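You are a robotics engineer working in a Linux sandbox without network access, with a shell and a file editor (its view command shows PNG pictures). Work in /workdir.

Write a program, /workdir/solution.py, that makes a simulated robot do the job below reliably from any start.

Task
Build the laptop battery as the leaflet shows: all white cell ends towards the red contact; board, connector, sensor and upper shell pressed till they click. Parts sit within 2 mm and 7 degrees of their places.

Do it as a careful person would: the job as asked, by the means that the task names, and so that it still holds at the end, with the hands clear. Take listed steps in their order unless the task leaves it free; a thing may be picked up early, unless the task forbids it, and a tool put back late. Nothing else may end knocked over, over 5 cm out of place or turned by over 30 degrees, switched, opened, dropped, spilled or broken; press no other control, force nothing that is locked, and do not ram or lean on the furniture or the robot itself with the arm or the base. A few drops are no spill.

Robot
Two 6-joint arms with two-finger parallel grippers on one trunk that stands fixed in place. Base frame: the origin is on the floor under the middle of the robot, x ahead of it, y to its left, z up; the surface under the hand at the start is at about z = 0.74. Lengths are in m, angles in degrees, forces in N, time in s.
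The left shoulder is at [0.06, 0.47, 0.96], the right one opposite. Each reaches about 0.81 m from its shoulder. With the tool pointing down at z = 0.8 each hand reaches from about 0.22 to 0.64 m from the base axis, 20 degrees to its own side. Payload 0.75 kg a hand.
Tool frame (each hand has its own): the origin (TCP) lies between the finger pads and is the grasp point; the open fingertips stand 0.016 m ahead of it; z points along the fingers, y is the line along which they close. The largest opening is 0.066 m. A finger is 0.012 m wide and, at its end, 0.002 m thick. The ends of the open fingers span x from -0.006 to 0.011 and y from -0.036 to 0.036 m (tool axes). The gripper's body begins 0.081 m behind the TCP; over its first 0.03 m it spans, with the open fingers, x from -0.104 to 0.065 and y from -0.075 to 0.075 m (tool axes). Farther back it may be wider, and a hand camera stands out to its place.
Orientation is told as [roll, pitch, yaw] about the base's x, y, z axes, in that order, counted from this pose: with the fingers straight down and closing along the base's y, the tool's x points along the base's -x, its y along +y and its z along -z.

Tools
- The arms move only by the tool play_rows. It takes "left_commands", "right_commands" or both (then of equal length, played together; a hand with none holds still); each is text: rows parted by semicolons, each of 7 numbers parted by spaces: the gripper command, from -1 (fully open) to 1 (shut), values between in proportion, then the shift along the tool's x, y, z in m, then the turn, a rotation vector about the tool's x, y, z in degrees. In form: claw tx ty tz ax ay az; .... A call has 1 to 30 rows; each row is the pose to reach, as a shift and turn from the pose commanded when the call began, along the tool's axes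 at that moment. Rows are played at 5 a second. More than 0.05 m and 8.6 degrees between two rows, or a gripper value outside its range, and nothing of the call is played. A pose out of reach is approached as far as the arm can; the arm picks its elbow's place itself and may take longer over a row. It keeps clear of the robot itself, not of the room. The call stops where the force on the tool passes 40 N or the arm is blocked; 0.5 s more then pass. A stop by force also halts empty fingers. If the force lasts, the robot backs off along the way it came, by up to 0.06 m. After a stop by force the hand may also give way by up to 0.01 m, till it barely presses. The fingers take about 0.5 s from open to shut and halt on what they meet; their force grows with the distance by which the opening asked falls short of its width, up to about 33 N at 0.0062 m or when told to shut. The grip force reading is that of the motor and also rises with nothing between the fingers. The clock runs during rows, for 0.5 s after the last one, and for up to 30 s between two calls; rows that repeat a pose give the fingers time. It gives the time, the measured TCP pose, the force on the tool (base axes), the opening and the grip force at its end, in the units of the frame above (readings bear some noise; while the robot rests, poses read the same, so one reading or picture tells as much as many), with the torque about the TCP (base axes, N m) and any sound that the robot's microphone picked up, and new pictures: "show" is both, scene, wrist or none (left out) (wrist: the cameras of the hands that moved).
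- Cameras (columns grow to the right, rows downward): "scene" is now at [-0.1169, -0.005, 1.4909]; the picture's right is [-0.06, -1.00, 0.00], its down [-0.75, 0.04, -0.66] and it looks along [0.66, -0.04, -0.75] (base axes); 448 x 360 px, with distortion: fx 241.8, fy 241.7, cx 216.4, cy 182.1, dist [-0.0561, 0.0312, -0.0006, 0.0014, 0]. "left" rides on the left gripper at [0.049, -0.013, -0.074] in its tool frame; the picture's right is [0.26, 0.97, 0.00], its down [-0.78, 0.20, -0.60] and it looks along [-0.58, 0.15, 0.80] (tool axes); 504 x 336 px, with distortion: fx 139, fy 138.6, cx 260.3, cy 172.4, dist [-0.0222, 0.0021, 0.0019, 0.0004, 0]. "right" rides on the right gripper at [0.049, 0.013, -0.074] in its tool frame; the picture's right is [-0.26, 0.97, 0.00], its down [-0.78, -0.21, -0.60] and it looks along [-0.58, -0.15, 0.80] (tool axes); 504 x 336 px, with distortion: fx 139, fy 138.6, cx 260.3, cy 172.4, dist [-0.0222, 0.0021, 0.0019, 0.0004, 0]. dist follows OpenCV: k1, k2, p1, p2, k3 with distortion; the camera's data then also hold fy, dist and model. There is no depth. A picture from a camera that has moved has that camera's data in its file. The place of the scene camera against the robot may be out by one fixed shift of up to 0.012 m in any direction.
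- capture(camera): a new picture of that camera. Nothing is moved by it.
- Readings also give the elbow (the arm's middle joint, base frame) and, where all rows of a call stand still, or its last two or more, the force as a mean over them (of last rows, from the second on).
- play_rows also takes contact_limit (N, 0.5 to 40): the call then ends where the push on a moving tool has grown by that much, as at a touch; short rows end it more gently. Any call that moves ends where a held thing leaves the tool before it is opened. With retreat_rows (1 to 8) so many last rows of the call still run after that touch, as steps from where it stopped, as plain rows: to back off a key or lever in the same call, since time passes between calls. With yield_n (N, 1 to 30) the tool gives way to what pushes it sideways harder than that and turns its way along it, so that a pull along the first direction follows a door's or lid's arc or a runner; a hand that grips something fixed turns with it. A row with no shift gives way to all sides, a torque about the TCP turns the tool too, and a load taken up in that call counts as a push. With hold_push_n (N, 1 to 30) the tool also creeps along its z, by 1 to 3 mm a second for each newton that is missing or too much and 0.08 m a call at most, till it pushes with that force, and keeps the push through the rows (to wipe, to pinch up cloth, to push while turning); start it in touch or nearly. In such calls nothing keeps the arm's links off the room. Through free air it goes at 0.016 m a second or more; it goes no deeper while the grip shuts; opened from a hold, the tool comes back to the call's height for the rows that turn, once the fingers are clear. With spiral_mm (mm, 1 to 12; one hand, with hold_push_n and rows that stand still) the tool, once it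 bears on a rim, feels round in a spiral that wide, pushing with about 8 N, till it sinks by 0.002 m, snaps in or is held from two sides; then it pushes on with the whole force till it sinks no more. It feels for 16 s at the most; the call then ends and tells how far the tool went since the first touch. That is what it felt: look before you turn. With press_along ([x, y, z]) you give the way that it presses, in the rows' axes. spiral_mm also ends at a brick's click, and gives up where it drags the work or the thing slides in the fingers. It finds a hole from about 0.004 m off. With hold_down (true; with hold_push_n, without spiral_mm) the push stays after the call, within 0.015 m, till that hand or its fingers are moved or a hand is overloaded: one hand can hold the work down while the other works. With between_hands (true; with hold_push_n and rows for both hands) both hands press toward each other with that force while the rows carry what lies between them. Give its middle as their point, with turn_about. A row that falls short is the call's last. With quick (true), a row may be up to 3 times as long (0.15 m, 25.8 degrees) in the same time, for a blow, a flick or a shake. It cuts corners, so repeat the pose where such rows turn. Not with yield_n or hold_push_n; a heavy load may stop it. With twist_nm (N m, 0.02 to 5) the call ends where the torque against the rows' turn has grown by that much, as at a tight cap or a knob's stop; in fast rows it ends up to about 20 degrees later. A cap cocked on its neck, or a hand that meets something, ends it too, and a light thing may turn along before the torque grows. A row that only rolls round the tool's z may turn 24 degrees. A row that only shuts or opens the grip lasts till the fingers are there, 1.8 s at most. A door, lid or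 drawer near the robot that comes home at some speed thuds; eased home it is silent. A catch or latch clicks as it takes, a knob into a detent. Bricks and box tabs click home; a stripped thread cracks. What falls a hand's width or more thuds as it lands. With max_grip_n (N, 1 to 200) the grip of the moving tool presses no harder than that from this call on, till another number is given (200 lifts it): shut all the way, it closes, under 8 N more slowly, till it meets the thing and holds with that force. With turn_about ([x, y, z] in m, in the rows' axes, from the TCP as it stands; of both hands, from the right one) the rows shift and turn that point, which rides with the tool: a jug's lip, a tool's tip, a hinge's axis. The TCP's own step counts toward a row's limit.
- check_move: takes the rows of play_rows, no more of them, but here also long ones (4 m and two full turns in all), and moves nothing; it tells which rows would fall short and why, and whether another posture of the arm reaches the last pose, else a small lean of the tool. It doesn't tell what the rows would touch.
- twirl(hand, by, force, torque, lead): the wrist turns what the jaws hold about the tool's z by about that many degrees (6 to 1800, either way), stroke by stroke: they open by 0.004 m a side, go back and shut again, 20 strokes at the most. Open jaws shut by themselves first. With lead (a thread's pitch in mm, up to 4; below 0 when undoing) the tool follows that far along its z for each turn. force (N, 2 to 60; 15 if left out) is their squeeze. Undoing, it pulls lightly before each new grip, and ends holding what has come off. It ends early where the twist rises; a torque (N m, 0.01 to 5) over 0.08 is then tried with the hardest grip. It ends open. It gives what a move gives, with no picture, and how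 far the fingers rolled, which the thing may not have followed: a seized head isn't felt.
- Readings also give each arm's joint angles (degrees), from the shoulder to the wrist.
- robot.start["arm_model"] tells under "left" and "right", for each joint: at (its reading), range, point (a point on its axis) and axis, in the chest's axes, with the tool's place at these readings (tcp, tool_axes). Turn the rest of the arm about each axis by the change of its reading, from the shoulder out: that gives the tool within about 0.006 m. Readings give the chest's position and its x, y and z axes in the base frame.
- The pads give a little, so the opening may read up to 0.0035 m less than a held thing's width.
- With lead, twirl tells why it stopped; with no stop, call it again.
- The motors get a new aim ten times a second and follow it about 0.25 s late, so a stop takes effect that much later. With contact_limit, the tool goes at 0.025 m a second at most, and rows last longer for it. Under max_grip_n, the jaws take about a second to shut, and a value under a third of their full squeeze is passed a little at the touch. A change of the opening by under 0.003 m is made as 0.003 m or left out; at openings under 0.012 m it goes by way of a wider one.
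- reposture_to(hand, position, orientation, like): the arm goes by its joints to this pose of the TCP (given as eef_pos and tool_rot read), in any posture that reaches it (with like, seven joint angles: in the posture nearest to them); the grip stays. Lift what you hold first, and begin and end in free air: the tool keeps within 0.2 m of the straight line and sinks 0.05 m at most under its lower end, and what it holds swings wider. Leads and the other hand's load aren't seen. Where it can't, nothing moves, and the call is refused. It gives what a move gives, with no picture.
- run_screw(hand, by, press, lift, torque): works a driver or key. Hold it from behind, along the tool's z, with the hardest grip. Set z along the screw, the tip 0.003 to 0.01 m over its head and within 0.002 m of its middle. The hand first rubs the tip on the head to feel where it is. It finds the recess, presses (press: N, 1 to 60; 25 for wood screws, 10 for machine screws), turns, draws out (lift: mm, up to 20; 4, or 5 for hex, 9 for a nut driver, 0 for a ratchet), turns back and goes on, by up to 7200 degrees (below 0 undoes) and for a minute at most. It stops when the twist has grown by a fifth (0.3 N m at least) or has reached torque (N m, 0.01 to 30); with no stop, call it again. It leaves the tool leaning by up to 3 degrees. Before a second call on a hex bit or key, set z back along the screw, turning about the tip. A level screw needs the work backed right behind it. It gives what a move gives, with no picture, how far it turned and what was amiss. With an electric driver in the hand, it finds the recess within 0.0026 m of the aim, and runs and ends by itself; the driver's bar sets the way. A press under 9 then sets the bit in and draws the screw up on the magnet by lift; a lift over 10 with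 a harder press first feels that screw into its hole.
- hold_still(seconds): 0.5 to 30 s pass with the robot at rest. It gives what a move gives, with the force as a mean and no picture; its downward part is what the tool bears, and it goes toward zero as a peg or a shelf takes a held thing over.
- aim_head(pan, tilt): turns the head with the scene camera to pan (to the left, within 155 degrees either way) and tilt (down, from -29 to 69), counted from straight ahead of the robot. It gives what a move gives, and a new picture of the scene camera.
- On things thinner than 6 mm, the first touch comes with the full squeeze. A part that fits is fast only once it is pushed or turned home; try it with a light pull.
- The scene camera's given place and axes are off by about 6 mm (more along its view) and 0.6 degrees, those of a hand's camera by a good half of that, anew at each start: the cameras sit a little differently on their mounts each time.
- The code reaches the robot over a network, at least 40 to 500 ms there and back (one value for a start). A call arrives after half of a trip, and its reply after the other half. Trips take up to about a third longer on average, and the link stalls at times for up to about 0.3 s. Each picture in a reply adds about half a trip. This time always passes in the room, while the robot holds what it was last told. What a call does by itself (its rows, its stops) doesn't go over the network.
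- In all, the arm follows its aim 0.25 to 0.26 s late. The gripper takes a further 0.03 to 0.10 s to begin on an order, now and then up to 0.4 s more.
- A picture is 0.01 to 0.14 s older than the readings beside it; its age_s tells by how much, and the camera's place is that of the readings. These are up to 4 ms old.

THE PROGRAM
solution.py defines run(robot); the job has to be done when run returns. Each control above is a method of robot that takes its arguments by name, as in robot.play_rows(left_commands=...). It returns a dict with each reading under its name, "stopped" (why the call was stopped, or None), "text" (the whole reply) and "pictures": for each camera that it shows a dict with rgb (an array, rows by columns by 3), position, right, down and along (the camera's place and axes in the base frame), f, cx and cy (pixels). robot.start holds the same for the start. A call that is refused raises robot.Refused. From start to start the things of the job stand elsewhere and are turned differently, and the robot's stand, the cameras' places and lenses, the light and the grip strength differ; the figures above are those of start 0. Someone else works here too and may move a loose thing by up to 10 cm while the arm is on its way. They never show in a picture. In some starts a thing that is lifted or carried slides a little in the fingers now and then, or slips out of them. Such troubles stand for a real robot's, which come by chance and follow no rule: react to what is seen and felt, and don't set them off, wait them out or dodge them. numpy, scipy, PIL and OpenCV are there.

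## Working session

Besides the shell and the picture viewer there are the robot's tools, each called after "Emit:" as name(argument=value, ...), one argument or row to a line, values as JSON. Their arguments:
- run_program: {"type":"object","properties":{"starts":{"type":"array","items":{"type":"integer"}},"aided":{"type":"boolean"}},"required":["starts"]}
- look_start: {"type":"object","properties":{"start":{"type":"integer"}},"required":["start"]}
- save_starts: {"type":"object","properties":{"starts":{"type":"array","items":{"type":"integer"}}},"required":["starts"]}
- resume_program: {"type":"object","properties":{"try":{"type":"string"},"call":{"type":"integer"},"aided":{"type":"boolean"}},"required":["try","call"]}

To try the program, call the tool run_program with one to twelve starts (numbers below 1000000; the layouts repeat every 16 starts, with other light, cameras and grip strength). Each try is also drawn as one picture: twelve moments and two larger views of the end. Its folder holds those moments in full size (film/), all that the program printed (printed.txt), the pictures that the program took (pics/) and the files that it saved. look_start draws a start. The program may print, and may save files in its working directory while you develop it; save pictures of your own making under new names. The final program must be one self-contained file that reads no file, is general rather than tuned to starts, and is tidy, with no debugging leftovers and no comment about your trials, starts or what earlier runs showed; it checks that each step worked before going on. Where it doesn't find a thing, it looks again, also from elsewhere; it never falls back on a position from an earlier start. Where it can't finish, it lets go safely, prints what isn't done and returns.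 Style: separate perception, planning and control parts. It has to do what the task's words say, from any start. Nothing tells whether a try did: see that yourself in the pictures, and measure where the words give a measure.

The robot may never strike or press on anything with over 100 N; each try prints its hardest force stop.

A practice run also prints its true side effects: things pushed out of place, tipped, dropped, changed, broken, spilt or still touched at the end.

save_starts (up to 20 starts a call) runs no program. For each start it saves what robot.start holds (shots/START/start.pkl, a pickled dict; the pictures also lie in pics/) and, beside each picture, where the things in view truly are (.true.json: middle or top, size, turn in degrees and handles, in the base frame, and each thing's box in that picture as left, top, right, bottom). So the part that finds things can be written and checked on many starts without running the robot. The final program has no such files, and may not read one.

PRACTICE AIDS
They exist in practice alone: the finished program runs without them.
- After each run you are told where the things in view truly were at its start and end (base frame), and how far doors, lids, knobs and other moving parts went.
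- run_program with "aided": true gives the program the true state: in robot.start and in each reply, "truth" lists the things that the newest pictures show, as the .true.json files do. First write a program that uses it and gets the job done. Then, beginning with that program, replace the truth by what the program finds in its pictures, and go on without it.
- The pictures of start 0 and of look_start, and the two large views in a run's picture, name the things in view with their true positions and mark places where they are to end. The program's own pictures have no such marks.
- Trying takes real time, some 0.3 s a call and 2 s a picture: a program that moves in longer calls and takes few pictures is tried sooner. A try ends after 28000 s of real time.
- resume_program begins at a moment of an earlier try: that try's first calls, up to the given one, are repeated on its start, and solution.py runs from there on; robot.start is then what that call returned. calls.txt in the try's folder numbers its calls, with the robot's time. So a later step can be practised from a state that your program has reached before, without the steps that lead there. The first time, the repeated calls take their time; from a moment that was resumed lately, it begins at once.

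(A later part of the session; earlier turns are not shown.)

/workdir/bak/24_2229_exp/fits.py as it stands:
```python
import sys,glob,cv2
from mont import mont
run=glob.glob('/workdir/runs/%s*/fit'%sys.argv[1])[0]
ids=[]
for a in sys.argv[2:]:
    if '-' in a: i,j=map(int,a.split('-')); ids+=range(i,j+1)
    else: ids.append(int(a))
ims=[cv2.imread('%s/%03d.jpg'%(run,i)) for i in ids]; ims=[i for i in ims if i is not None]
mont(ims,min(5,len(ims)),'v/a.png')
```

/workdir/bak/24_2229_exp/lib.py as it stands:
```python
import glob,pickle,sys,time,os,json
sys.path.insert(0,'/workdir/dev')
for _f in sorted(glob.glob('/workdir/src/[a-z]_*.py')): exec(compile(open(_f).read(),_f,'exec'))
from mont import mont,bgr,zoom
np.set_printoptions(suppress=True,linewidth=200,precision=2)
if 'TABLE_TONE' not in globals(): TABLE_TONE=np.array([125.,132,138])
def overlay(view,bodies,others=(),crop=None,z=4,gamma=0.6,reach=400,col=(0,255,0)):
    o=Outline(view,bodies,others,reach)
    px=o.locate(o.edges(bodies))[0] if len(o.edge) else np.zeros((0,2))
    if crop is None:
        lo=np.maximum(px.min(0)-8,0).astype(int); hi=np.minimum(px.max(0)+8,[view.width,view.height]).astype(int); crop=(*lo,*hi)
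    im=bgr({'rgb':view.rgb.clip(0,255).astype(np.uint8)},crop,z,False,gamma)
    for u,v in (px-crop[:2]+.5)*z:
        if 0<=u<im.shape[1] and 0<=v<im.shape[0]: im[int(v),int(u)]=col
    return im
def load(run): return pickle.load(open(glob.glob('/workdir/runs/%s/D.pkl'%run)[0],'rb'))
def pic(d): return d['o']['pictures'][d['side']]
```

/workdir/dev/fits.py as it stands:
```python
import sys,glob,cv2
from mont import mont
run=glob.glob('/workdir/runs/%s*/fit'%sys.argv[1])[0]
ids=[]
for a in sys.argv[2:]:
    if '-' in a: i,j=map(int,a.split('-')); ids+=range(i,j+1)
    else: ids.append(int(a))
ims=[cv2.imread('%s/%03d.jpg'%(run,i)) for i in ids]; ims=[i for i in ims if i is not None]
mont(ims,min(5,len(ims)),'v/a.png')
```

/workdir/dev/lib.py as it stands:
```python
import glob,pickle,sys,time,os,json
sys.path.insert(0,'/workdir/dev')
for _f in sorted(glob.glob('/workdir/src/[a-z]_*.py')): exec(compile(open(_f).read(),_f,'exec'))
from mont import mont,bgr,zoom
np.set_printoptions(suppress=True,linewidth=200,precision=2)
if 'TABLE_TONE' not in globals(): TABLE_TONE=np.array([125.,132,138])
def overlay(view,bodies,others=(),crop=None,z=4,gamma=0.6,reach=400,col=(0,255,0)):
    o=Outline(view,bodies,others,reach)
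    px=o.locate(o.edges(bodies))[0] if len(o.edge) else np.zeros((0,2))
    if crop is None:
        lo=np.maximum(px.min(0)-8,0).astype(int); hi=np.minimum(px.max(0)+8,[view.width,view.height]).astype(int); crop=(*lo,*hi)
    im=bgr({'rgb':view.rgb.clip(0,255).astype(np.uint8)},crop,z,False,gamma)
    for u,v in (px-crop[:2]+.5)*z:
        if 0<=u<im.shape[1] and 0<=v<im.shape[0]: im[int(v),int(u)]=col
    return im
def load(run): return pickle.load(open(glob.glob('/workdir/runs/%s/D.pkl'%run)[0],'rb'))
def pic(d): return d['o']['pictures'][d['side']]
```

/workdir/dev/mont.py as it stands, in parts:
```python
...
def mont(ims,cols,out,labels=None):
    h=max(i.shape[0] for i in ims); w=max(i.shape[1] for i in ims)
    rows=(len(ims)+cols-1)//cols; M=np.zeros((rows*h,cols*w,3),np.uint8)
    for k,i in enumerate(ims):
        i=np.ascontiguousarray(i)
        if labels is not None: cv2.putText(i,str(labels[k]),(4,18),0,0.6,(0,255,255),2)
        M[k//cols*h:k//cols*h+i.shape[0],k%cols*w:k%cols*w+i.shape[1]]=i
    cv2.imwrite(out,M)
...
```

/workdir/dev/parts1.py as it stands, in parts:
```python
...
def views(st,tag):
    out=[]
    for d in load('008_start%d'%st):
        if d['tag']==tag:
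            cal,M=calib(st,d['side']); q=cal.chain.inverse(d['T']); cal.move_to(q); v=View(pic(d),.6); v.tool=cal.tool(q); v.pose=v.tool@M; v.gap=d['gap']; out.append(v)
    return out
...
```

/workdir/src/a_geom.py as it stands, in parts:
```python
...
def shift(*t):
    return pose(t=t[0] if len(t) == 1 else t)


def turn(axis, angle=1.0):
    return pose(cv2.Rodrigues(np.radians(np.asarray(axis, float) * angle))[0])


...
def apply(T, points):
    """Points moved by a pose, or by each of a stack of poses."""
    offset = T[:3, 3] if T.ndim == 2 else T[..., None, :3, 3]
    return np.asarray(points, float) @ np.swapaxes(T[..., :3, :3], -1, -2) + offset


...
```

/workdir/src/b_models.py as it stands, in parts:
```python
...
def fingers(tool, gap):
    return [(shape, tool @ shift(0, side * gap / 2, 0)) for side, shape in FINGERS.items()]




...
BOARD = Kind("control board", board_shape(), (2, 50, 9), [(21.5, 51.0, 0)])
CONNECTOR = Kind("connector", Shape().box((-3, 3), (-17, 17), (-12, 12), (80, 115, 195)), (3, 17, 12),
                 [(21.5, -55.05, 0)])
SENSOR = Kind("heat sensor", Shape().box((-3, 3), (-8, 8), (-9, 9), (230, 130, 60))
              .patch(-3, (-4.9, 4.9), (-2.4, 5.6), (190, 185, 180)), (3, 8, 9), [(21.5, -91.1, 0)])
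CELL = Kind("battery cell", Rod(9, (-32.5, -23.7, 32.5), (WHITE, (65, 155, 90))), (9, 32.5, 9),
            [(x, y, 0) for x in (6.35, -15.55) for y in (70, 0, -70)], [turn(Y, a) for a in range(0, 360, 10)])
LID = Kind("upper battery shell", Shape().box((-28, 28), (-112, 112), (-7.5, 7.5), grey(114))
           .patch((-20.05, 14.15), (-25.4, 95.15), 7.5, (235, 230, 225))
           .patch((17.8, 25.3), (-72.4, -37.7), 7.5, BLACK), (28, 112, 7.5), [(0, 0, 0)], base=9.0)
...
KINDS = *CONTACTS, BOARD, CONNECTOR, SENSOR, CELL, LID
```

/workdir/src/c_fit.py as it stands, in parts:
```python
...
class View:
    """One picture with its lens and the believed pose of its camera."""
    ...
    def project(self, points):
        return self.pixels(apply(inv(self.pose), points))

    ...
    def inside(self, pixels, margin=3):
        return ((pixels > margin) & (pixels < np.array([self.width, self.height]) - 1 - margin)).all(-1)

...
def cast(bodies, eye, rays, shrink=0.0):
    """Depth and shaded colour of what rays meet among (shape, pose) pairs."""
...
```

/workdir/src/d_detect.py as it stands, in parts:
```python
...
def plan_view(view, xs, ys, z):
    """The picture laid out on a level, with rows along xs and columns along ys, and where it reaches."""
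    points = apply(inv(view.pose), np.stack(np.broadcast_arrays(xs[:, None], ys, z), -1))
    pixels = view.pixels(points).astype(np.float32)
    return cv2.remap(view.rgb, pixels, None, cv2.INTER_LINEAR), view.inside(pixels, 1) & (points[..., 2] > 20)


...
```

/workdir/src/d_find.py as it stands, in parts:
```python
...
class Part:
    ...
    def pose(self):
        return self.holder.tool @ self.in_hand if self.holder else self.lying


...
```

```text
truly, at the start (base frame, m): minus contact middle [0.352, -0.071, 0.755], turned -92.0 degrees; bridge contact middle [0.35, -0.119, 0.755], turned -92.0 degrees; bridge contact middle [0.417, -0.073, 0.755], turned -92.0 degrees; plus contact middle [0.416, -0.121, 0.755], turned -92.0 degrees; battery cell middle [0.312, 0.343, 0.749], turned 102.0 degrees; battery cell middle [0.483, 0.254, 0.749], turned -6.0 degrees; battery cell middle [0.433, 0.329, 0.755], turned 92.0 degrees; battery cell middle [0.623, 0.329, 0.749], turned -92.0 degrees; battery cell middle [0.304, 0.116, 0.749], turned -51.0 degrees; battery cell middle [0.379, 0.125, 0.749], turned 114.0 degrees; control board middle [0.334, 0.032, 0.743], turned -33.0 degrees; connector middle [0.571, 0.247, 0.743], turned -17.0 degrees; heat sensor middle [0.502, -0.187, 0.743], turned 65.0 degrees; upper battery shell middle [0.549, 0.103, 0.747], turned -88.0 degrees; red lead middle [0.352, -0.235, 0.742]; lower battery shell middle [0.448, 0.11, 0.746], turned -90.0 degrees
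truly, at the end (base frame, m): minus contact middle [0.352, -0.071, 0.755], turned -92.0 degrees; bridge contact middle [0.35, -0.119, 0.755], turned -92.0 degrees; bridge contact middle [0.417, -0.073, 0.755], turned -92.0 degrees; plus contact middle [0.416, -0.121, 0.755], turned -92.0 degrees; battery cell middle [0.312, 0.343, 0.749], turned 102.0 degrees; battery cell middle [0.483, 0.254, 0.749], turned -6.0 degrees; battery cell middle [0.433, 0.329, 0.755], turned 92.0 degrees; battery cell middle [0.623, 0.329, 0.749], turned -92.0 degrees; battery cell middle [0.304, 0.116, 0.749], turned -51.0 degrees; battery cell middle [0.379, 0.125, 0.749], turned 114.0 degrees; control board middle [0.334, 0.032, 0.743], turned -33.0 degrees; connector middle [0.571, 0.247, 0.743], turned -17.0 degrees; heat sensor middle [0.502, -0.187, 0.743], turned 65.0 degrees; upper battery shell middle [0.549, 0.103, 0.747], turned -88.0 degrees; yellow lead middle [0.352, -0.355, 0.742]; blue lead middle [0.352, -0.475, 0.742]
[6] shell 0.8758729696273804 [465. 115. 740.   0.   0.   0.]
[19]  fit 0 mount left agr 0.52 len 3614 [ 0.49  1.9  -4.15  0.19  0.12 -0.15]
[19]  fit 1 shell left agr 0.40 len 2670 [-0.12 -0.95  0.33  0.1   0.29 -0.32  0.1   0.1   0.02]
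[19]  fit 2 shell left agr 0.31 len 2458 [ 1.27 -0.72  1.55  1.09  0.48 -0.16 -0.02  0.23 -0.03]
[19]  fit 3 shell left agr 0.35 len 4251 [-0.28 -0.38 -0.23  0.28 -0.28 -0.27 -0.1  -0.02 -0.02]
[19]  fit 4 shell left agr 0.35 len 2146 [ 0.25  0.73 -0.14  0.2  -0.97 -0.15  0.17 -0.07 -0.04]
[19]  fit 5 shell left agr 0.31 len 1809 [ 0.12 -0.08  0.01  0.57  0.64  0.26 -0.1   0.12 -0.  ]
[19] calib left [ 0.27 -0.06  0.09 -0.68 -1.29 -0.23 13.05  6.34 -0.5   0.07  0.18 -0.   -0.12 -0.04 -0.03]
[33]  fit 6 mount right agr 0.65 len 3613 [ 0.2   1.51 -4.03 -0.13  0.08 -0.2 ]
[33]  fit 7 shell right agr 0.43 len 3612 [ 0.29  1.05  0.9   1.66 -1.94 -1.25 -0.17 -0.03 -0.01]
[33]  fit 8 shell right agr 0.38 len 3233 [ 0.03 -0.32  1.44  0.1  -0.27 -0.78  0.22 -0.13  0.08]
[33]  fit 9 shell right agr 0.41 len 4286 [ 0.29 -0.71  0.5  -0.47  0.19  0.32  0.05  0.17 -0.  ]
[33]  fit 10 shell right agr 0.43 len 2348 [ 0.02  1.03  0.19  0.33 -0.3  -0.07 -0.08 -0.15  0.02]
[33]  fit 11 shell right agr 0.42 len 3023 [ 0.26  0.04  0.69  0.19 -0.31  0.02 -0.03  0.2   0.  ]
[33] calib right [-0.98  0.05 -0.31  3.06  2.84 -1.97 24.5   3.57 -0.11  0.42 -0.11 -0.   -0.13  0.    0.1 ]
[33] real 193 cpu 12

start 23: the program ran to its end; ended at 96 s after 32 calls; force stops 0; side effects: none; picture: runs/012_start23/film.png
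truly, at the start (base frame, m): minus contact middle [0.301, -0.192, 0.755], turned -93.0 degrees; bridge contact middle [0.299, -0.24, 0.755], turned -93.0 degrees; bridge contact middle [0.367, -0.195, 0.755], turned -93.0 degrees; plus contact middle [0.365, -0.243, 0.755], turned -93.0 degrees; battery cell middle [0.332, 0.126, 0.749], turned -13.0 degrees; battery cell middle [0.355, 0.073, 0.749], turned -16.0 degrees; battery cell middle [0.428, 0.22, 0.755], turned 90.0 degrees; battery cell middle [0.46, 0.151, 0.749], turned 4.0 degrees; battery cell middle [0.298, 0.246, 0.752], turned 156.0 degrees; battery cell middle [0.626, 0.199, 0.749], turned 137.0 degrees; control board middle [0.331, -0.064, 0.743], turned 95.0 degrees; connector middle [0.597, -0.254, 0.743], turned -139.0 degrees; heat sensor middle [0.512, -0.116, 0.743], turned 153.0 degrees; upper battery shell middle [0.603, -0.014, 0.747], turned -89.0 degrees; contact rest middle [0.392, -0.22, 0.745], turned -93.0 degrees; lower battery shell middle [0.448, 0.01, 0.746], turned -90.0 degrees
truly, at the end (base frame, m): minus contact middle [0.301, -0.192, 0.755], turned -93.0 degrees; bridge contact middle [0.299, -0.24, 0.755], turned -93.0 degrees; bridge contact middle [0.367, -0.195, 0.755], turned -93.0 degrees; plus contact middle [0.365, -0.243, 0.755], turned -93.0 degrees; battery cell middle [0.332, 0.126, 0.749], turned -13.0 degrees; battery cell middle [0.355, 0.073, 0.749], turned -16.0 degrees; battery cell middle [0.428, 0.22, 0.755], turned 90.0 degrees; battery cell middle [0.46, 0.151, 0.749], turned 4.0 degrees; battery cell middle [0.298, 0.246, 0.752], turned 156.0 degrees; battery cell middle [0.626, 0.199, 0.749], turned 137.0 degrees; control board middle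 [0.331, -0.064, 0.743], turned 95.0 degrees; connector middle [0.597, -0.254, 0.743], turned -139.0 degrees; heat sensor middle [0.512, -0.116, 0.743], turned 153.0 degrees; upper battery shell middle [0.603, -0.014, 0.747], turned -89.0 degrees; red lead middle [0.352, -0.335, 0.742]; yellow lead middle [0.352, -0.455, 0.742]
[6] shell 0.8546953797340393 [444.   7. 740.   0.   0.   0.]
[20]  fit 0 mount left agr 0.55 len 4616 [-1.91 -2.65  6.59  0.5   0.38  0.07]
[20]  fit 1 shell left agr 0.31 len 2519 [-0.48  0.18  0.99  0.8  -0.05 -0.34  0.19  0.33 -0.06]
[20]  fit 2 shell left agr 0.38 len 3031 [-0.73  0.13 -1.57  0.3  -0.99 -0.73 -0.05  0.05 -0.01]
[20]  fit 3 shell left agr 0.30 len 4381 [ 0.21 -1.71 -0.46  0.24 -0.6  -0.28 -0.03  0.08 -0.04]
[20]  fit 4 shell left agr 0.33 len 2437 [ 0.17 -0.57  0.27  0.91 -0.34  0.29  0.07  0.24  0.02]
[20]  fit 5 shell left agr 0.29 len 1903 [ 0.06  0.61 -0.05  0.92 -0.65  0.21  0.23 -0.17  0.06]
[20] calib left [-0.39  0.07 -0.    1.89  1.02 -1.05 -1.17 -3.99 -0.5   0.52 -0.3  -0.07 -0.31 -0.09  0.17]
[33]  fit 6 mount right agr 0.58 len 4359 [0.65 1.55 5.39 0.05 0.   0.05]
[33]  fit 7 shell right agr 0.48 len 2700 [-0.37  0.34  0.15  0.2   1.11  0.12 -0.02 -0.36 -0.04]
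[33]  fit 8 shell right agr 0.44 len 3831 [-0.14  0.52 -0.03  0.75 -0.15  0.25 -0.27 -0.04  0.02]
[33]  fit 9 shell right agr 0.45 len 2329 [-0.32 -0.12 -0.51 -0.6  -1.8   0.03 -0.2  -0.02  0.06]
[33]  fit 10 shell right agr 0.43 len 2895 [ 0.26  0.67  0.03  0.04 -0.59  0.41  0.07  0.05  0.  ]
[33]  fit 11 shell right agr 0.46 len 3502 [ 1.04 -0.05 -0.09 -0.96 -1.4  -0.17  0.01 -0.01  0.03]
[33] calib right [ 0.63  0.14  0.27 -2.61 -0.93  0.91 -6.33 -0.7  -0.39  0.28  0.16 -0.34  0.16  0.07 -0.31]
[33] real 183 cpu 12

start 24: the program ran to its end; ended at 105 s after 31 calls; force stops 0; side effects: none; picture: runs/012_start24/film.png
truly, at the start (base frame, m): minus contact middle [0.424, -0.252, 0.755], turned -87.0 degrees; bridge contact middle [0.426, -0.299, 0.755], turned -87.0 degrees; bridge contact middle [0.49, -0.248, 0.755], turned -87.0 degrees; plus contact middle [0.492, -0.296, 0.755], turned -87.0 degrees; battery cell middle [0.335, 0.21, 0.755], turned 6.0 degrees; battery cell middle [0.311, -0.014, 0.749], turned 157.0 degrees; battery cell middle [0.465, 0.104, 0.749], turned 180.0 degrees; battery cell middle [0.338, 0.115, 0.754], turned 70.0 degrees; battery cell middle [0.287, 0.07, 0.749], turned 110.0 degrees; battery cell middle [0.623, 0.219, 0.749], turned 1.0 degrees; control board middle [0.31, -0.278, 0.743], turned 168.0 degrees; connector middle [0.328, -0.145, 0.743], turned -117.0 degrees; heat sensor middle [0.619, -0.172, 0.743], turned -116.0 degrees; upper battery shell middle [0.566, -0.02, 0.747], turned 90.0 degrees; contact rest middle [0.517, -0.27, 0.745], turned -87.0 degrees; wide red plug middle [0.45, -0.36, 0.744], turned -90.0 degrees
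truly, at the end (base frame, m): minus contact middle [0.424, -0.252, 0.755], turned -87.0 degrees; bridge contact middle [0.426, -0.299, 0.755], turned -87.0 degrees; bridge contact middle [0.49, -0.248, 0.755], turned -87.0 degrees; plus contact middle [0.492, -0.296, 0.755], turned -87.0 degrees; battery cell middle [0.335, 0.21, 0.755], turned 6.0 degrees; battery cell middle [0.311, -0.014, 0.749], turned 157.0 degrees; battery cell middle [0.465, 0.104, 0.749], turned 180.0 degrees; battery cell middle [0.338, 0.115, 0.754], turned 70.0 degrees; battery cell middle [0.287, 0.07, 0.749], turned 110.0 degrees; battery cell middle [0.623, 0.219, 0.749], turned 1.0 degrees; control board middle [0.31, -0.278, 0.743], turned 168.0 degrees; connector middle [0.328, -0.145, 0.743], turned -117.0 degrees; upper battery shell middle [0.566, -0.02, 0.747], turned 90.0 degrees; red lead middle [0.352, -0.385, 0.742]; white tray middle [0.418, 0.35, 0.757], turned -90.0 degrees; yellow lead middle [0.352, -0.505, 0.742]
[6] shell 0.848801851272583 [435. -41. 740.   0.   0.   0.]
[19]  fit 0 mount left agr 0.52 len 3434 [-1.54 -0.87 -7.94  0.46  0.5   0.17]
[19]  fit 1 shell left agr 0.42 len 2761 [-0.42  0.66 -0.02  0.11  0.12  0.09  0.14  0.33 -0.02]
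[19]  fit 2 shell left agr 0.39 len 4043 [ 0.05 -0.04 -0.67  0.7  -0.43  0.33 -0.13  0.06 -0.02]
[19]  fit 3 shell left agr 0.39 len 2358 [-0.15  0.94  0.12  0.2  -0.48 -0.51  0.11  0.04  0.04]
[19]  fit 4 shell left agr 0.46 len 3748 [-0.65 -0.01 -0.24  0.86 -2.03 -0.36 -0.05 -0.25 -0.06]
[19]  fit 5 shell left agr 0.38 len 2575 [-0.35  0.21  1.17  0.43 -0.27  0.29 -0.02  0.04 -0.01]
[19] calib left [-0.09 -0.11 -0.04 -0.65  0.52  0.75 -9.45  1.26 -0.64  0.09  0.34 -0.   -0.18 -0.13 -0.02]
[32]  fit 6 mount right agr 0.59 len 4226 [-3.19 -0.31  3.15  0.18 -0.17  0.  ]
[32]  fit 7 shell right agr 0.44 len 2887 [ 0.05  0.37 -1.58  1.64  0.09  0.96  0.17 -0.1   0.04]
[32]  fit 8 shell right agr 0.46 len 2827 [-0.52 -0.35 -0.41  0.06 -0.91  0.71 -0.12  0.   -0.  ]
[32]  fit 9 shell right agr 0.36 len 4156 [ 0.24 -0.21 -0.04 -0.5  -1.65  0.51 -0.06  0.01  0.05]
[32]  fit 10 shell right agr 0.40 len 1798 [-0.87 -0.48  0.91 -0.52 -0.52 -0.24  0.07  0.05  0.05]
[32]  fit 11 shell right agr 0.48 len 2233 [ 0.38 -0.37 -0.39 -0.55 -0.31 -0.41 -0.12  0.01 -0.02]
[32] calib right [ -1.06  -0.16  -0.11   4.94  -2.19   0.47 -18.14  -7.73   0.13   0.53  -0.09  -0.06  -0.14  -0.08   0.14]
[32] real 164 cpu 12

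start 25: the program ran to its end; ended at 113 s after 31 calls; force stops 0; side effects: none; picture: runs/012_start25/film.png
truly, at the start (base frame, m): minus contact middle [0.406, -0.231, 0.755], turned -90.0 degrees; bridge contact middle [0.406, -0.279, 0.755], turned -90.0 degrees; bridge contact middle [0.472, -0.231, 0.755], turned -90.0 degrees; plus contact middle [0.472, -0.279, 0.755], turned -90.0 degrees; battery cell middle [0.372, 0.184, 0.755], turned -90.0 degrees; battery cell middle [0.399, -0.036, 0.749], turned -122.0 degrees; battery cell middle [0.418, -0.136, 0.749], turned -64.0 degrees; battery cell middle [0.662, 0.082, 0.749], turned 6.0 degrees; battery cell middle [0.654, 0.164, 0.749], turned 131.0 degrees; battery cell middle [0.408, 0.063, 0.749], turned 162.0 degrees; control board middle [0.658, -0.239, 0.743], turned 60.0 degrees; connector middle [0.338, 0.057, 0.743], turned 146.0 degrees; heat sensor middle [0.398, -0.384, 0.743], turned 179.0 degrees; upper battery shell middle [0.661, -0.062, 0.747], turned -80.0 degrees; lower battery shell middle [0.498, -0.04, 0.746], turned -90.0 degrees; red lead middle [0.402, -0.385, 0.742]
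truly, at the end (base frame, m): minus contact middle [0.406, -0.231, 0.755], turned -90.0 degrees; bridge contact middle [0.406, -0.279, 0.755], turned -90.0 degrees; bridge contact middle [0.472, -0.231, 0.755], turned -90.0 degrees; plus contact middle [0.472, -0.279, 0.755], turned -90.0 degrees; battery cell middle [0.372, 0.184, 0.755], turned -90.0 degrees; battery cell middle [0.399, -0.036, 0.749], turned -122.0 degrees; battery cell middle [0.418, -0.136, 0.749], turned -64.0 degrees; battery cell middle [0.662, 0.082, 0.749], turned 6.0 degrees; battery cell middle [0.654, 0.164, 0.749], turned 131.0 degrees; battery cell middle [0.408, 0.063, 0.749], turned 162.0 degrees; control board middle [0.658, -0.239, 0.743], turned 60.0 degrees; connector middle [0.338, 0.057, 0.743], turned 146.0 degrees; heat sensor middle [0.398, -0.384, 0.743], turned 179.0 degrees; upper battery shell middle [0.661, -0.062, 0.747], turned -80.0 degrees; red lead middle [0.402, -0.385, 0.742]; yellow lead middle [0.402, -0.505, 0.742]
[6] shell 0.8695092797279358 [498. -44. 740.   0.   0.   0.]
[19]  fit 0 mount left agr 0.66 len 3822 [ 2.61  2.78 -0.98  0.47  0.2   0.05]
[19]  fit 1 shell left agr 0.33 len 3649 [-0.06  0.09  0.27 -1.18 -0.01 -0.08  0.11  0.21 -0.09]
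[19]  fit 2 shell left agr 0.33 len 2260 [-0.32  0.01 -0.55  0.48 -0.3   0.07  0.01  0.08  0.03]
[19]  fit 3 shell left agr 0.30 len 4069 [ 0.04  0.14 -0.48  1.06 -1.04 -0.01  0.   -0.11 -0.  ]
[19]  fit 4 shell left agr 0.33 len 2156 [-0.05 -0.05  0.34  0.01 -0.23  0.86  0.1   0.58  0.01]
[19]  fit 5 shell left agr 0.30 len 2177 [-0.25  0.08 -0.13  0.38 -0.96  0.51  0.03 -0.27  0.02]
[19] calib left [ 0.7  -0.22 -0.14 -3.35  0.24  0.34  2.36  0.83 -0.11  0.24  0.17 -0.16 -0.09 -0.1  -0.03]
[32]  fit 6 mount right agr 0.62 len 3712 [ 1.41  1.87 -2.21  0.12 -0.09 -0.07]
[32]  fit 7 shell right agr 0.41 len 3073 [-0.88  0.51  0.16  1.4  -0.69 -0.86 -0.17 -0.25 -0.02]
[32]  fit 8 shell right agr 0.43 len 3133 [ 0.45 -0.05 -0.14 -0.15 -0.4  -0.35  0.15 -0.02  0.02]
[32]  fit 9 shell right agr 0.35 len 3750 [-0.5  -0.41 -0.7  -0.61 -0.49  0.72  0.   -0.33  0.02]
[32]  fit 10 shell right agr 0.40 len 2042 [-0.23 -0.3   0.32 -0.05  0.07 -0.35 -0.    0.19  0.04]
[32]  fit 11 shell right agr 0.43 len 2279 [ 0.35 -0.36  0.24 -0.67 -0.64 -0.37 -0.26  0.06  0.01]
[32] calib right [-0.99 -0.17 -0.01  3.56  1.24 -2.23  5.37 -8.39  0.24  0.13 -0.19 -0.28 -0.26 -0.15  0.12]
[32] real 202 cpu 11

start 26: the program ran to its end; ended at 100 s after 32 calls; force stops 0; side effects: none; picture: runs/012_start26/film.png
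truly, at the start (base frame, m): minus contact middle [0.412, -0.136, 0.755], turned -92.0 degrees; bridge contact middle [0.41, -0.184, 0.755], turned -92.0 degrees; bridge contact middle [0.478, -0.138, 0.755], turned -92.0 degrees; plus contact middle [0.476, -0.186, 0.755], turned -92.0 degrees; battery cell middle [0.376, 0.098, 0.749], turned 21.0 degrees; battery cell middle [0.438, 0.27, 0.755], turned 90.0 degrees; battery cell middle [0.436, -0.035, 0.749], turned 94.0 degrees; battery cell middle [0.388, 0.153, 0.749], turned -167.0 degrees; battery cell middle [0.326, 0.247, 0.749], turned 51.0 degrees; battery cell middle [0.411, 0.194, 0.749], turned 174.0 degrees; control board middle [0.339, -0.1, 0.743], turned -86.0 degrees; connector middle [0.351, -0.009, 0.743], turned -1.0 degrees; heat sensor middle [0.361, 0.041, 0.743], turned -45.0 degrees; upper battery shell middle [0.63, 0.049, 0.747], turned -88.0 degrees; red lead middle [0.402, -0.285, 0.742]; contact rest middle [0.503, -0.163, 0.745], turned -92.0 degrees
truly, at the end (base frame, m): minus contact middle [0.412, -0.136, 0.755], turned -92.0 degrees; bridge contact middle [0.41, -0.184, 0.755], turned -92.0 degrees; bridge contact middle [0.478, -0.138, 0.755], turned -92.0 degrees; plus contact middle [0.476, -0.186, 0.755], turned -92.0 degrees; battery cell middle [0.376, 0.098, 0.749], turned 21.0 degrees; battery cell middle [0.438, 0.27, 0.755], turned 90.0 degrees; battery cell middle [0.436, -0.035, 0.749], turned 94.0 degrees; battery cell middle [0.388, 0.153, 0.749], turned -167.0 degrees; battery cell middle [0.326, 0.247, 0.749], turned 51.0 degrees; battery cell middle [0.411, 0.194, 0.749], turned 174.0 degrees; control board middle [0.339, -0.1, 0.743], turned -86.0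 degrees; connector middle [0.351, -0.009, 0.743], turned -1.0 degrees; heat sensor middle [0.361, 0.041, 0.743], turned -45.0 degrees; upper battery shell middle [0.63, 0.049, 0.747], turned -88.0 degrees; yellow lead middle [0.402, -0.405, 0.742]; red lead middle [0.402, -0.285, 0.742]
[6] shell 0.8945155739784241 [504.  58. 740.   0.   0.   0.]
[19]  fit 0 mount left agr 0.55 len 3457 [-2.79  0.93 -6.87  0.27  0.14 -0.03]
[19]  fit 1 shell left agr 0.37 len 3095 [ 0.29  0.2   1.02 -0.05 -1.69  0.56  0.06  0.13  0.01]
[19]  fit 2 shell left agr 0.39 len 3565 [ 0.4   0.61 -0.51  0.05 -1.08  0.06 -0.08  0.07  0.01]
[19]  fit 3 shell left agr 0.35 len 4320 [-0.43 -0.96 -0.22  0.01 -0.1  -0.32 -0.    0.09 -0.07]
[19]  fit 4 shell left agr 0.35 len 2257 [-0.16  0.02  0.05  0.09 -0.36  0.34 -0.02  0.22 -0.01]
[19]  fit 5 shell left agr 0.38 len 1978 [-0.29  0.81 -0.31  0.46 -0.14 -0.03  0.02 -0.38 -0.05]
[19] calib left [-1.06  0.2   0.    2.86  1.63  1.14 13.51 -2.98  0.38  0.3   0.01 -0.15 -0.1   0.01  0.15]
[33]  fit 6 mount right agr 0.62 len 4181 [-1.63  0.85  3.43  0.12 -0.08  0.05]
[33]  fit 7 shell right agr 0.30 len 1670 [ 0.08  0.29  0.62 -0.36  0.6  -0.3   0.61  0.09  0.07]
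[33]  fit 8 shell right agr 0.44 len 4469 [ 1.66  1.89  1.21 -0.85 -3.23  0.21 -0.33  0.01  0.02]
[33]  fit 9 shell right agr 0.41 len 5339 [-0.48 -0.14 -1.08 -0.56  0.56 -0.33  0.02 -0.05  0.  ]
[33]  fit 10 shell right agr 0.38 len 2934 [-0.18  0.64  0.53  1.33 -1.02  0.04 -0.2   0.04  0.02]
[33]  fit 11 shell right agr 0.41 len 2151 [ 0.03  1.05 -0.12  0.11 -0.52 -0.12  0.12 -0.08  0.01]
[33] calib right [ 0.43  0.16 -0.12 -0.77  0.44 -0.23  9.   -3.45  1.25  0.15  0.08  0.53 -0.01 -0.01  0.4 ]
[33] real 147 cpu 12

start 27: the program ran to its end; ended at 100 s after 33 calls; force stops 0; side effects: none; picture: runs/012_start27/film.png
truly, at the start (base frame, m): minus contact middle [0.405, -0.115, 0.755], turned -98.0 degrees; bridge contact middle [0.399, -0.162, 0.755], turned -98.0 degrees; bridge contact middle [0.471, -0.124, 0.755], turned -98.0 degrees; plus contact middle [0.464, -0.171, 0.755], turned -98.0 degrees; battery cell middle [0.355, 0.105, 0.749], turned 2.0 degrees; battery cell middle [0.644, 0.218, 0.752], turned 153.0 degrees; battery cell middle [0.437, 0.101, 0.749], turned -84.0 degrees; battery cell middle [0.331, 0.295, 0.749], turned 178.0 degrees; battery cell middle [0.4, -0.01, 0.749], turned 124.0 degrees; battery cell middle [0.71, 0.329, 0.749], turned 96.0 degrees; control board middle [0.645, -0.131, 0.747], turned -139.0 degrees; connector middle [0.423, 0.174, 0.743], turned 65.0 degrees; heat sensor middle [0.355, -0.279, 0.743], turned -1.0 degrees; upper battery shell middle [0.592, 0.062, 0.747], turned -92.0 degrees; lower battery shell middle [0.498, 0.06, 0.746], turned -90.0 degrees; red lead middle [0.402, -0.285, 0.742]
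truly, at the end (base frame, m): minus contact middle [0.405, -0.115, 0.755], turned -98.0 degrees; bridge contact middle [0.399, -0.162, 0.755], turned -98.0 degrees; bridge contact middle [0.471, -0.124, 0.755], turned -98.0 degrees; plus contact middle [0.464, -0.171, 0.755], turned -98.0 degrees; battery cell middle [0.355, 0.105, 0.749], turned 2.0 degrees; battery cell middle [0.644, 0.218, 0.752], turned 153.0 degrees; battery cell middle [0.437, 0.101, 0.749], turned -84.0 degrees; battery cell middle [0.331, 0.295, 0.749], turned 178.0 degrees; battery cell middle [0.4, -0.01, 0.749], turned 124.0 degrees; battery cell middle [0.71, 0.329, 0.749], turned 96.0 degrees; control board middle [0.645, -0.131, 0.747], turned -139.0 degrees; connector middle [0.423, 0.174, 0.743], turned 65.0 degrees; heat sensor middle [0.355, -0.279, 0.743], turned -1.0 degrees; upper battery shell middle [0.592, 0.062, 0.747], turned -92.0 degrees; yellow lead middle [0.402, -0.405, 0.742]; red lead middle [0.402, -0.285, 0.742]
[6] shell 0.8748552203178406 [492.  55. 740.   0.   0.   0.]
[20]  fit 0 mount left agr 0.59 len 3760 [ 1.35  2.34 -1.81  0.18  0.23 -0.13]
[20]  fit 1 shell left agr 0.42 len 2999 [-0.43  0.45  0.29  1.26 -0.51 -0.57  0.09  0.23 -0.03]
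[20]  fit 2 shell left agr 0.45 len 3032 [ 0.39  0.83 -0.31  0.12 -1.04 -0.46 -0.13  0.07  0.04]
[20]  fit 3 shell left agr 0.41 len 3992 [-0.25 -1.    0.18  0.15 -0.25  0.13  0.08  0.09 -0.03]
[20]  fit 4 shell left agr 0.45 len 2164 [ 0.21 -0.29 -0.37  0.53 -0.45  0.39  0.1  -0.12 -0.  ]
[20]  fit 5 shell left agr 0.39 len 1871 [ 0.4   0.17  0.05  0.24 -0.41  0.13  0.16 -0.06  0.  ]
[20] calib left [-0.72  0.2   0.18  2.22 -0.69 -0.66 -6.25 -6.2   0.96  0.57 -0.14 -0.42  0.04 -0.05  0.25]
[34]  fit 6 mount right agr 0.60 len 4344 [-0.76 -0.53  4.27  0.04 -0.35  0.28]
[34]  fit 7 shell right agr 0.45 len 4862 [-0.4   0.2  -0.26  1.05  0.24  0.76 -0.13  0.06 -0.02]
[34]  fit 8 shell right agr 0.46 len 2741 [ 0.11 -1.59 -1.54  0.75 -0.11 -0.33 -0.13  0.05  0.02]
[34]  fit 9 shell right agr 0.42 len 3432 [ 0.15  0.59  0.59  0.05 -0.02 -0.19  0.11 -0.04  0.05]
[34]  fit 10 shell right agr 0.43 len 4023 [-0.39 -0.42  0.17  0.08 -0.85  0.36 -0.08 -0.12  0.04]
[34]  fit 11 shell right agr 0.42 len 1920 [-0.67 -0.09 -0.41 -0.43 -0.06 -0.3   0.07 -0.06 -0.  ]
[34] calib right [-0.37 -0.04  0.15  2.03 -0.94  2.14 -6.21 -8.4   1.03  0.48  0.11 -0.55 -0.07 -0.11 -0.16]
[34] real 156 cpu 12
```

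```bash
cd /workdir; cat >> dev/lib.py <<'E'
def trace_fit(*a): pass
def trace_call(*a): pass
def note(*a): pass
def survey(s):
    D=load('012_start%d'%s); views=[]
    for d in D['views']:
        v=View(d['pic'],0.6); v.pose,v.tool,v.gap,v.q,v.side=d['pose'],d['tool'],d['gap'],d['q'],d['side']; views.append(v)
    return D,views,View(D['scene'])
def truth_pose(t):
    T=shift(np.array(t['centre'])*1000); n=t['name']
    if 'contact' in n: return T@turn(Z,t['yaw'])
    if n in('control board','connector','heat sensor'): return T@turn(Z,t['yaw']+270)@turn(Y,t['tilt'])
    return T@turn(Z,t['yaw']+90)@turn(X,0)
def truth_parts(s):
    names={k.name:k for k in KINDS}; seen={}
    for f in sorted(glob.glob('/workdir/shots/%d/pics/*.true.json'%(s%16))):
        for t in json.load(open(f))['things']:
            if t['name'] in names: seen[tuple(t['centre'])]=(names[t['name']],truth_pose(t))
    return list(seen.values())
E
cat > dev/t.py <<'E'
from lib import *
D,V,S=survey(16)
ims=[v.rgb[::1,::1,::-1].astype(np.uint8) for v in V[:4]+V[9:13]]
ims+=[cv2.resize(plan_view(v,np.arange(760,200,-1.67),np.arange(y+420,y-420,-1.67),745)[0][:,:,::-1].astype(np.uint8),(504,336)) for v,y in((V[2],100),(V[3],100),(V[11],-200),(V[12],-100))]
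mont(ims,4,'v/a.png')
E
dev/py dev/t.py
```

```text
(no output)
```

View /workdir/v/a.png

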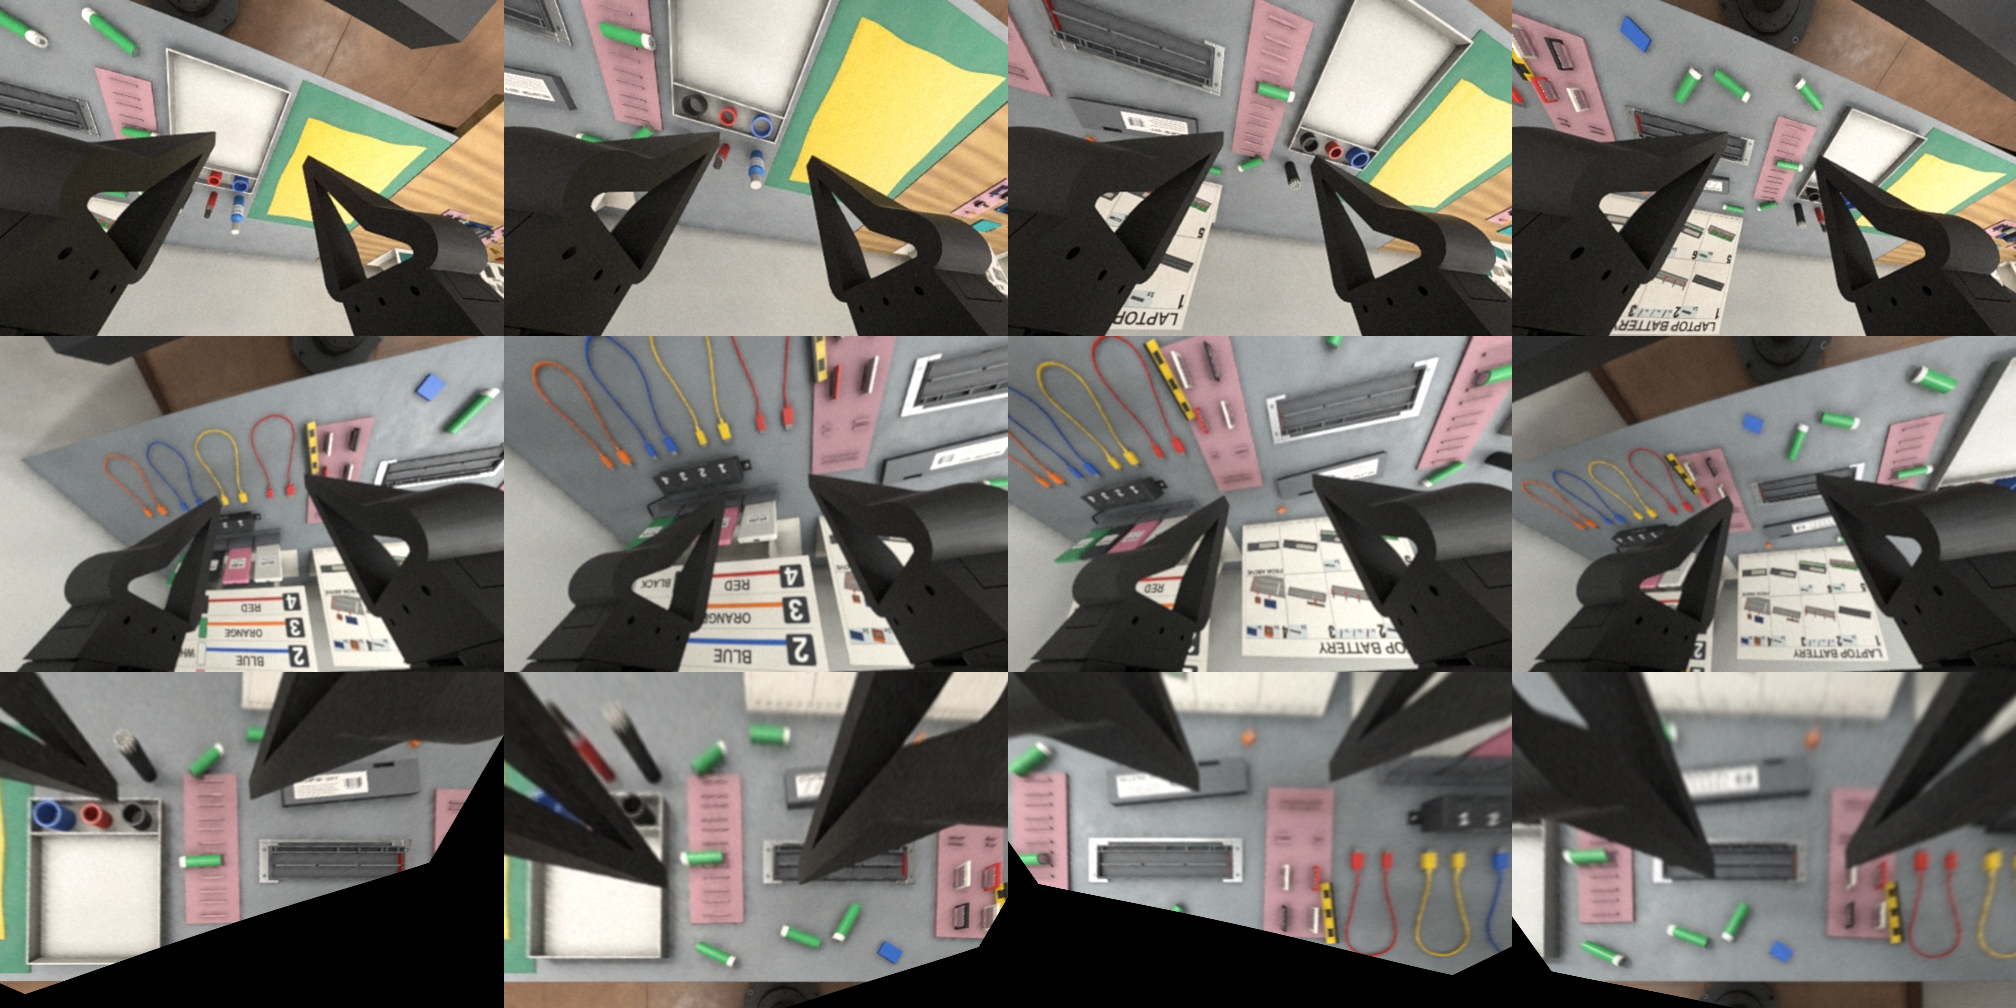

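```bash
cd /workdir; cat > dev/t.py <<'E'
from lib import *
import collections
out=collections.defaultdict(list)
for s in range(16,28):
    D,V,S=survey(s); off=D['shell'][:3,3]-[448+50*(s%16 in(9,10,11)),[-40,60,-90,60,160,10,110,10,-40,-40,60,60][s-16],740]
    for v in V[:4]+V[9:13]+[S]:
        c=D['shell'][:3,3]; p,ok=plan_view(v,np.arange(c[0]-170,c[0]+180,6.),np.arange(c[1]-300,c[1]+400,6.)-100,740)
        p=p[ok]; p=p[p.mean(1)>65]
        if len(p)<500: continue
        tab=np.median(p,0); out['table'].append(tab)
        for k,T in truth_parts(s):
            pt={CELL:(0,5,9),BOARD:(-2,16,3),CONNECTOR:(-3,0,0),SENSOR:(-3,0,-6),LID:(-3,60,7.5)}.get(k,(0,0,9))
            P=apply(T,pt)+(off if v is not S else off); px=v.project(P)
            if not v.inside(px,8) or np.linalg.norm(P-v.pose[:3,3])>(420 if v is not S else 1e4): continue
            if v is not S and np.isfinite(cast(fingers(v.tool,v.gap),v.pose[:3,3],(P-v.pose[:3,3])[None])[0][0]): continue
            u,w=np.rint(px).astype(int); win=(v.rgb[w-2:w+3,u-2:u+3]*130/tab).reshape(-1,3); col=np.array(k.shape.colours[1 if k in(CELL,LID) else 0])
            out[k.name+(' S' if v is S else '')].append(win[np.linalg.norm(win-col,axis=1).argmin()])
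for k,a in sorted(out.items()):
    a=np.array(a); f=np.c_[np.log(a[:,0]/a[:,1]),np.log(a[:,2]/a[:,1]),np.log(a.mean(1)/130)]
    print('%-24s'%k,len(a),np.median(a,0).round(),np.percentile(f,[10,50,90],axis=0).T.round(2).tolist())
E
dev/py dev/t.py
```

```text
battery cell             184 [ 74. 157.  94.] [[-0.85, -0.76, -0.57], [-0.55, -0.51, -0.4], [-0.24, -0.18, -0.01]]
battery cell S           72 [ 76. 148.  94.] [[-0.75, -0.66, -0.53], [-0.5, -0.45, -0.4], [-0.24, -0.2, -0.14]]
bridge contact           90 [214. 214. 205.] [[-0.03, 0.01, 0.05], [-0.07, -0.04, -0.0], [0.39, 0.49, 0.51]]
bridge contact S         24 [224. 209. 204.] [[0.04, 0.06, 0.08], [-0.05, -0.03, 0.01], [0.45, 0.49, 0.52]]
connector                33 [ 74. 116. 189.] [[-0.54, -0.42, -0.23], [0.38, 0.53, 0.58], [-0.16, -0.01, 0.15]]
connector S              12 [ 71. 109. 182.] [[-0.5, -0.45, -0.39], [0.49, 0.52, 0.55], [-0.19, -0.08, -0.01]]
control board            24 [204. 179.  61.] [[0.07, 0.13, 0.16], [-1.19, -1.04, -0.76], [0.08, 0.12, 0.24]]
control board S          12 [189. 172.  84.] [[0.06, 0.11, 0.13], [-0.87, -0.71, -0.5], [0.1, 0.13, 0.21]]
heat sensor              31 [210. 133.  79.] [[0.31, 0.44, 0.56], [-0.72, -0.52, -0.38], [-0.05, 0.08, 0.22]]
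heat sensor S            12 [184. 127.  92.] [[0.27, 0.37, 0.45], [-0.43, -0.32, -0.27], [-0.04, 0.02, 0.13]]
minus contact            41 [56. 48. 48.] [[0.07, 0.12, 0.23], [-0.03, -0.01, 0.02], [-1.01, -0.93, -0.77]]
minus contact S          12 [72. 52. 52.] [[0.27, 0.34, 0.4], [-0.05, 0.02, 0.06], [-0.88, -0.8, -0.66]]
plus contact             43 [167.  82.  78.] [[0.62, 0.71, 0.86], [-0.07, -0.05, -0.02], [-0.25, -0.17, -0.13]]
plus contact S           12 [153.  83.  83.] [[0.53, 0.6, 0.64], [-0.02, -0.01, 0.01], [-0.25, -0.2, -0.14]]
table                    108 [138. 133. 133.] [[-0.01, 0.03, 0.08], [-0.05, -0.02, 0.04], [-0.1, 0.03, 0.17]]
upper battery shell      28 [221. 226. 220.] [[-0.05, -0.01, 0.02], [-0.06, -0.03, 0.01], [0.48, 0.54, 0.57]]
upper battery shell S    12 [230. 234. 227.] [[-0.04, -0.02, -0.0], [-0.04, -0.03, 0.0], [0.55, 0.57, 0.58]]
```

```bash
cd /workdir; dev/py dev/fits.py 011_start1 37 38 39 40 41 42 43 45 47 49 12 13 14 18 20
```

```text
(no output)
```

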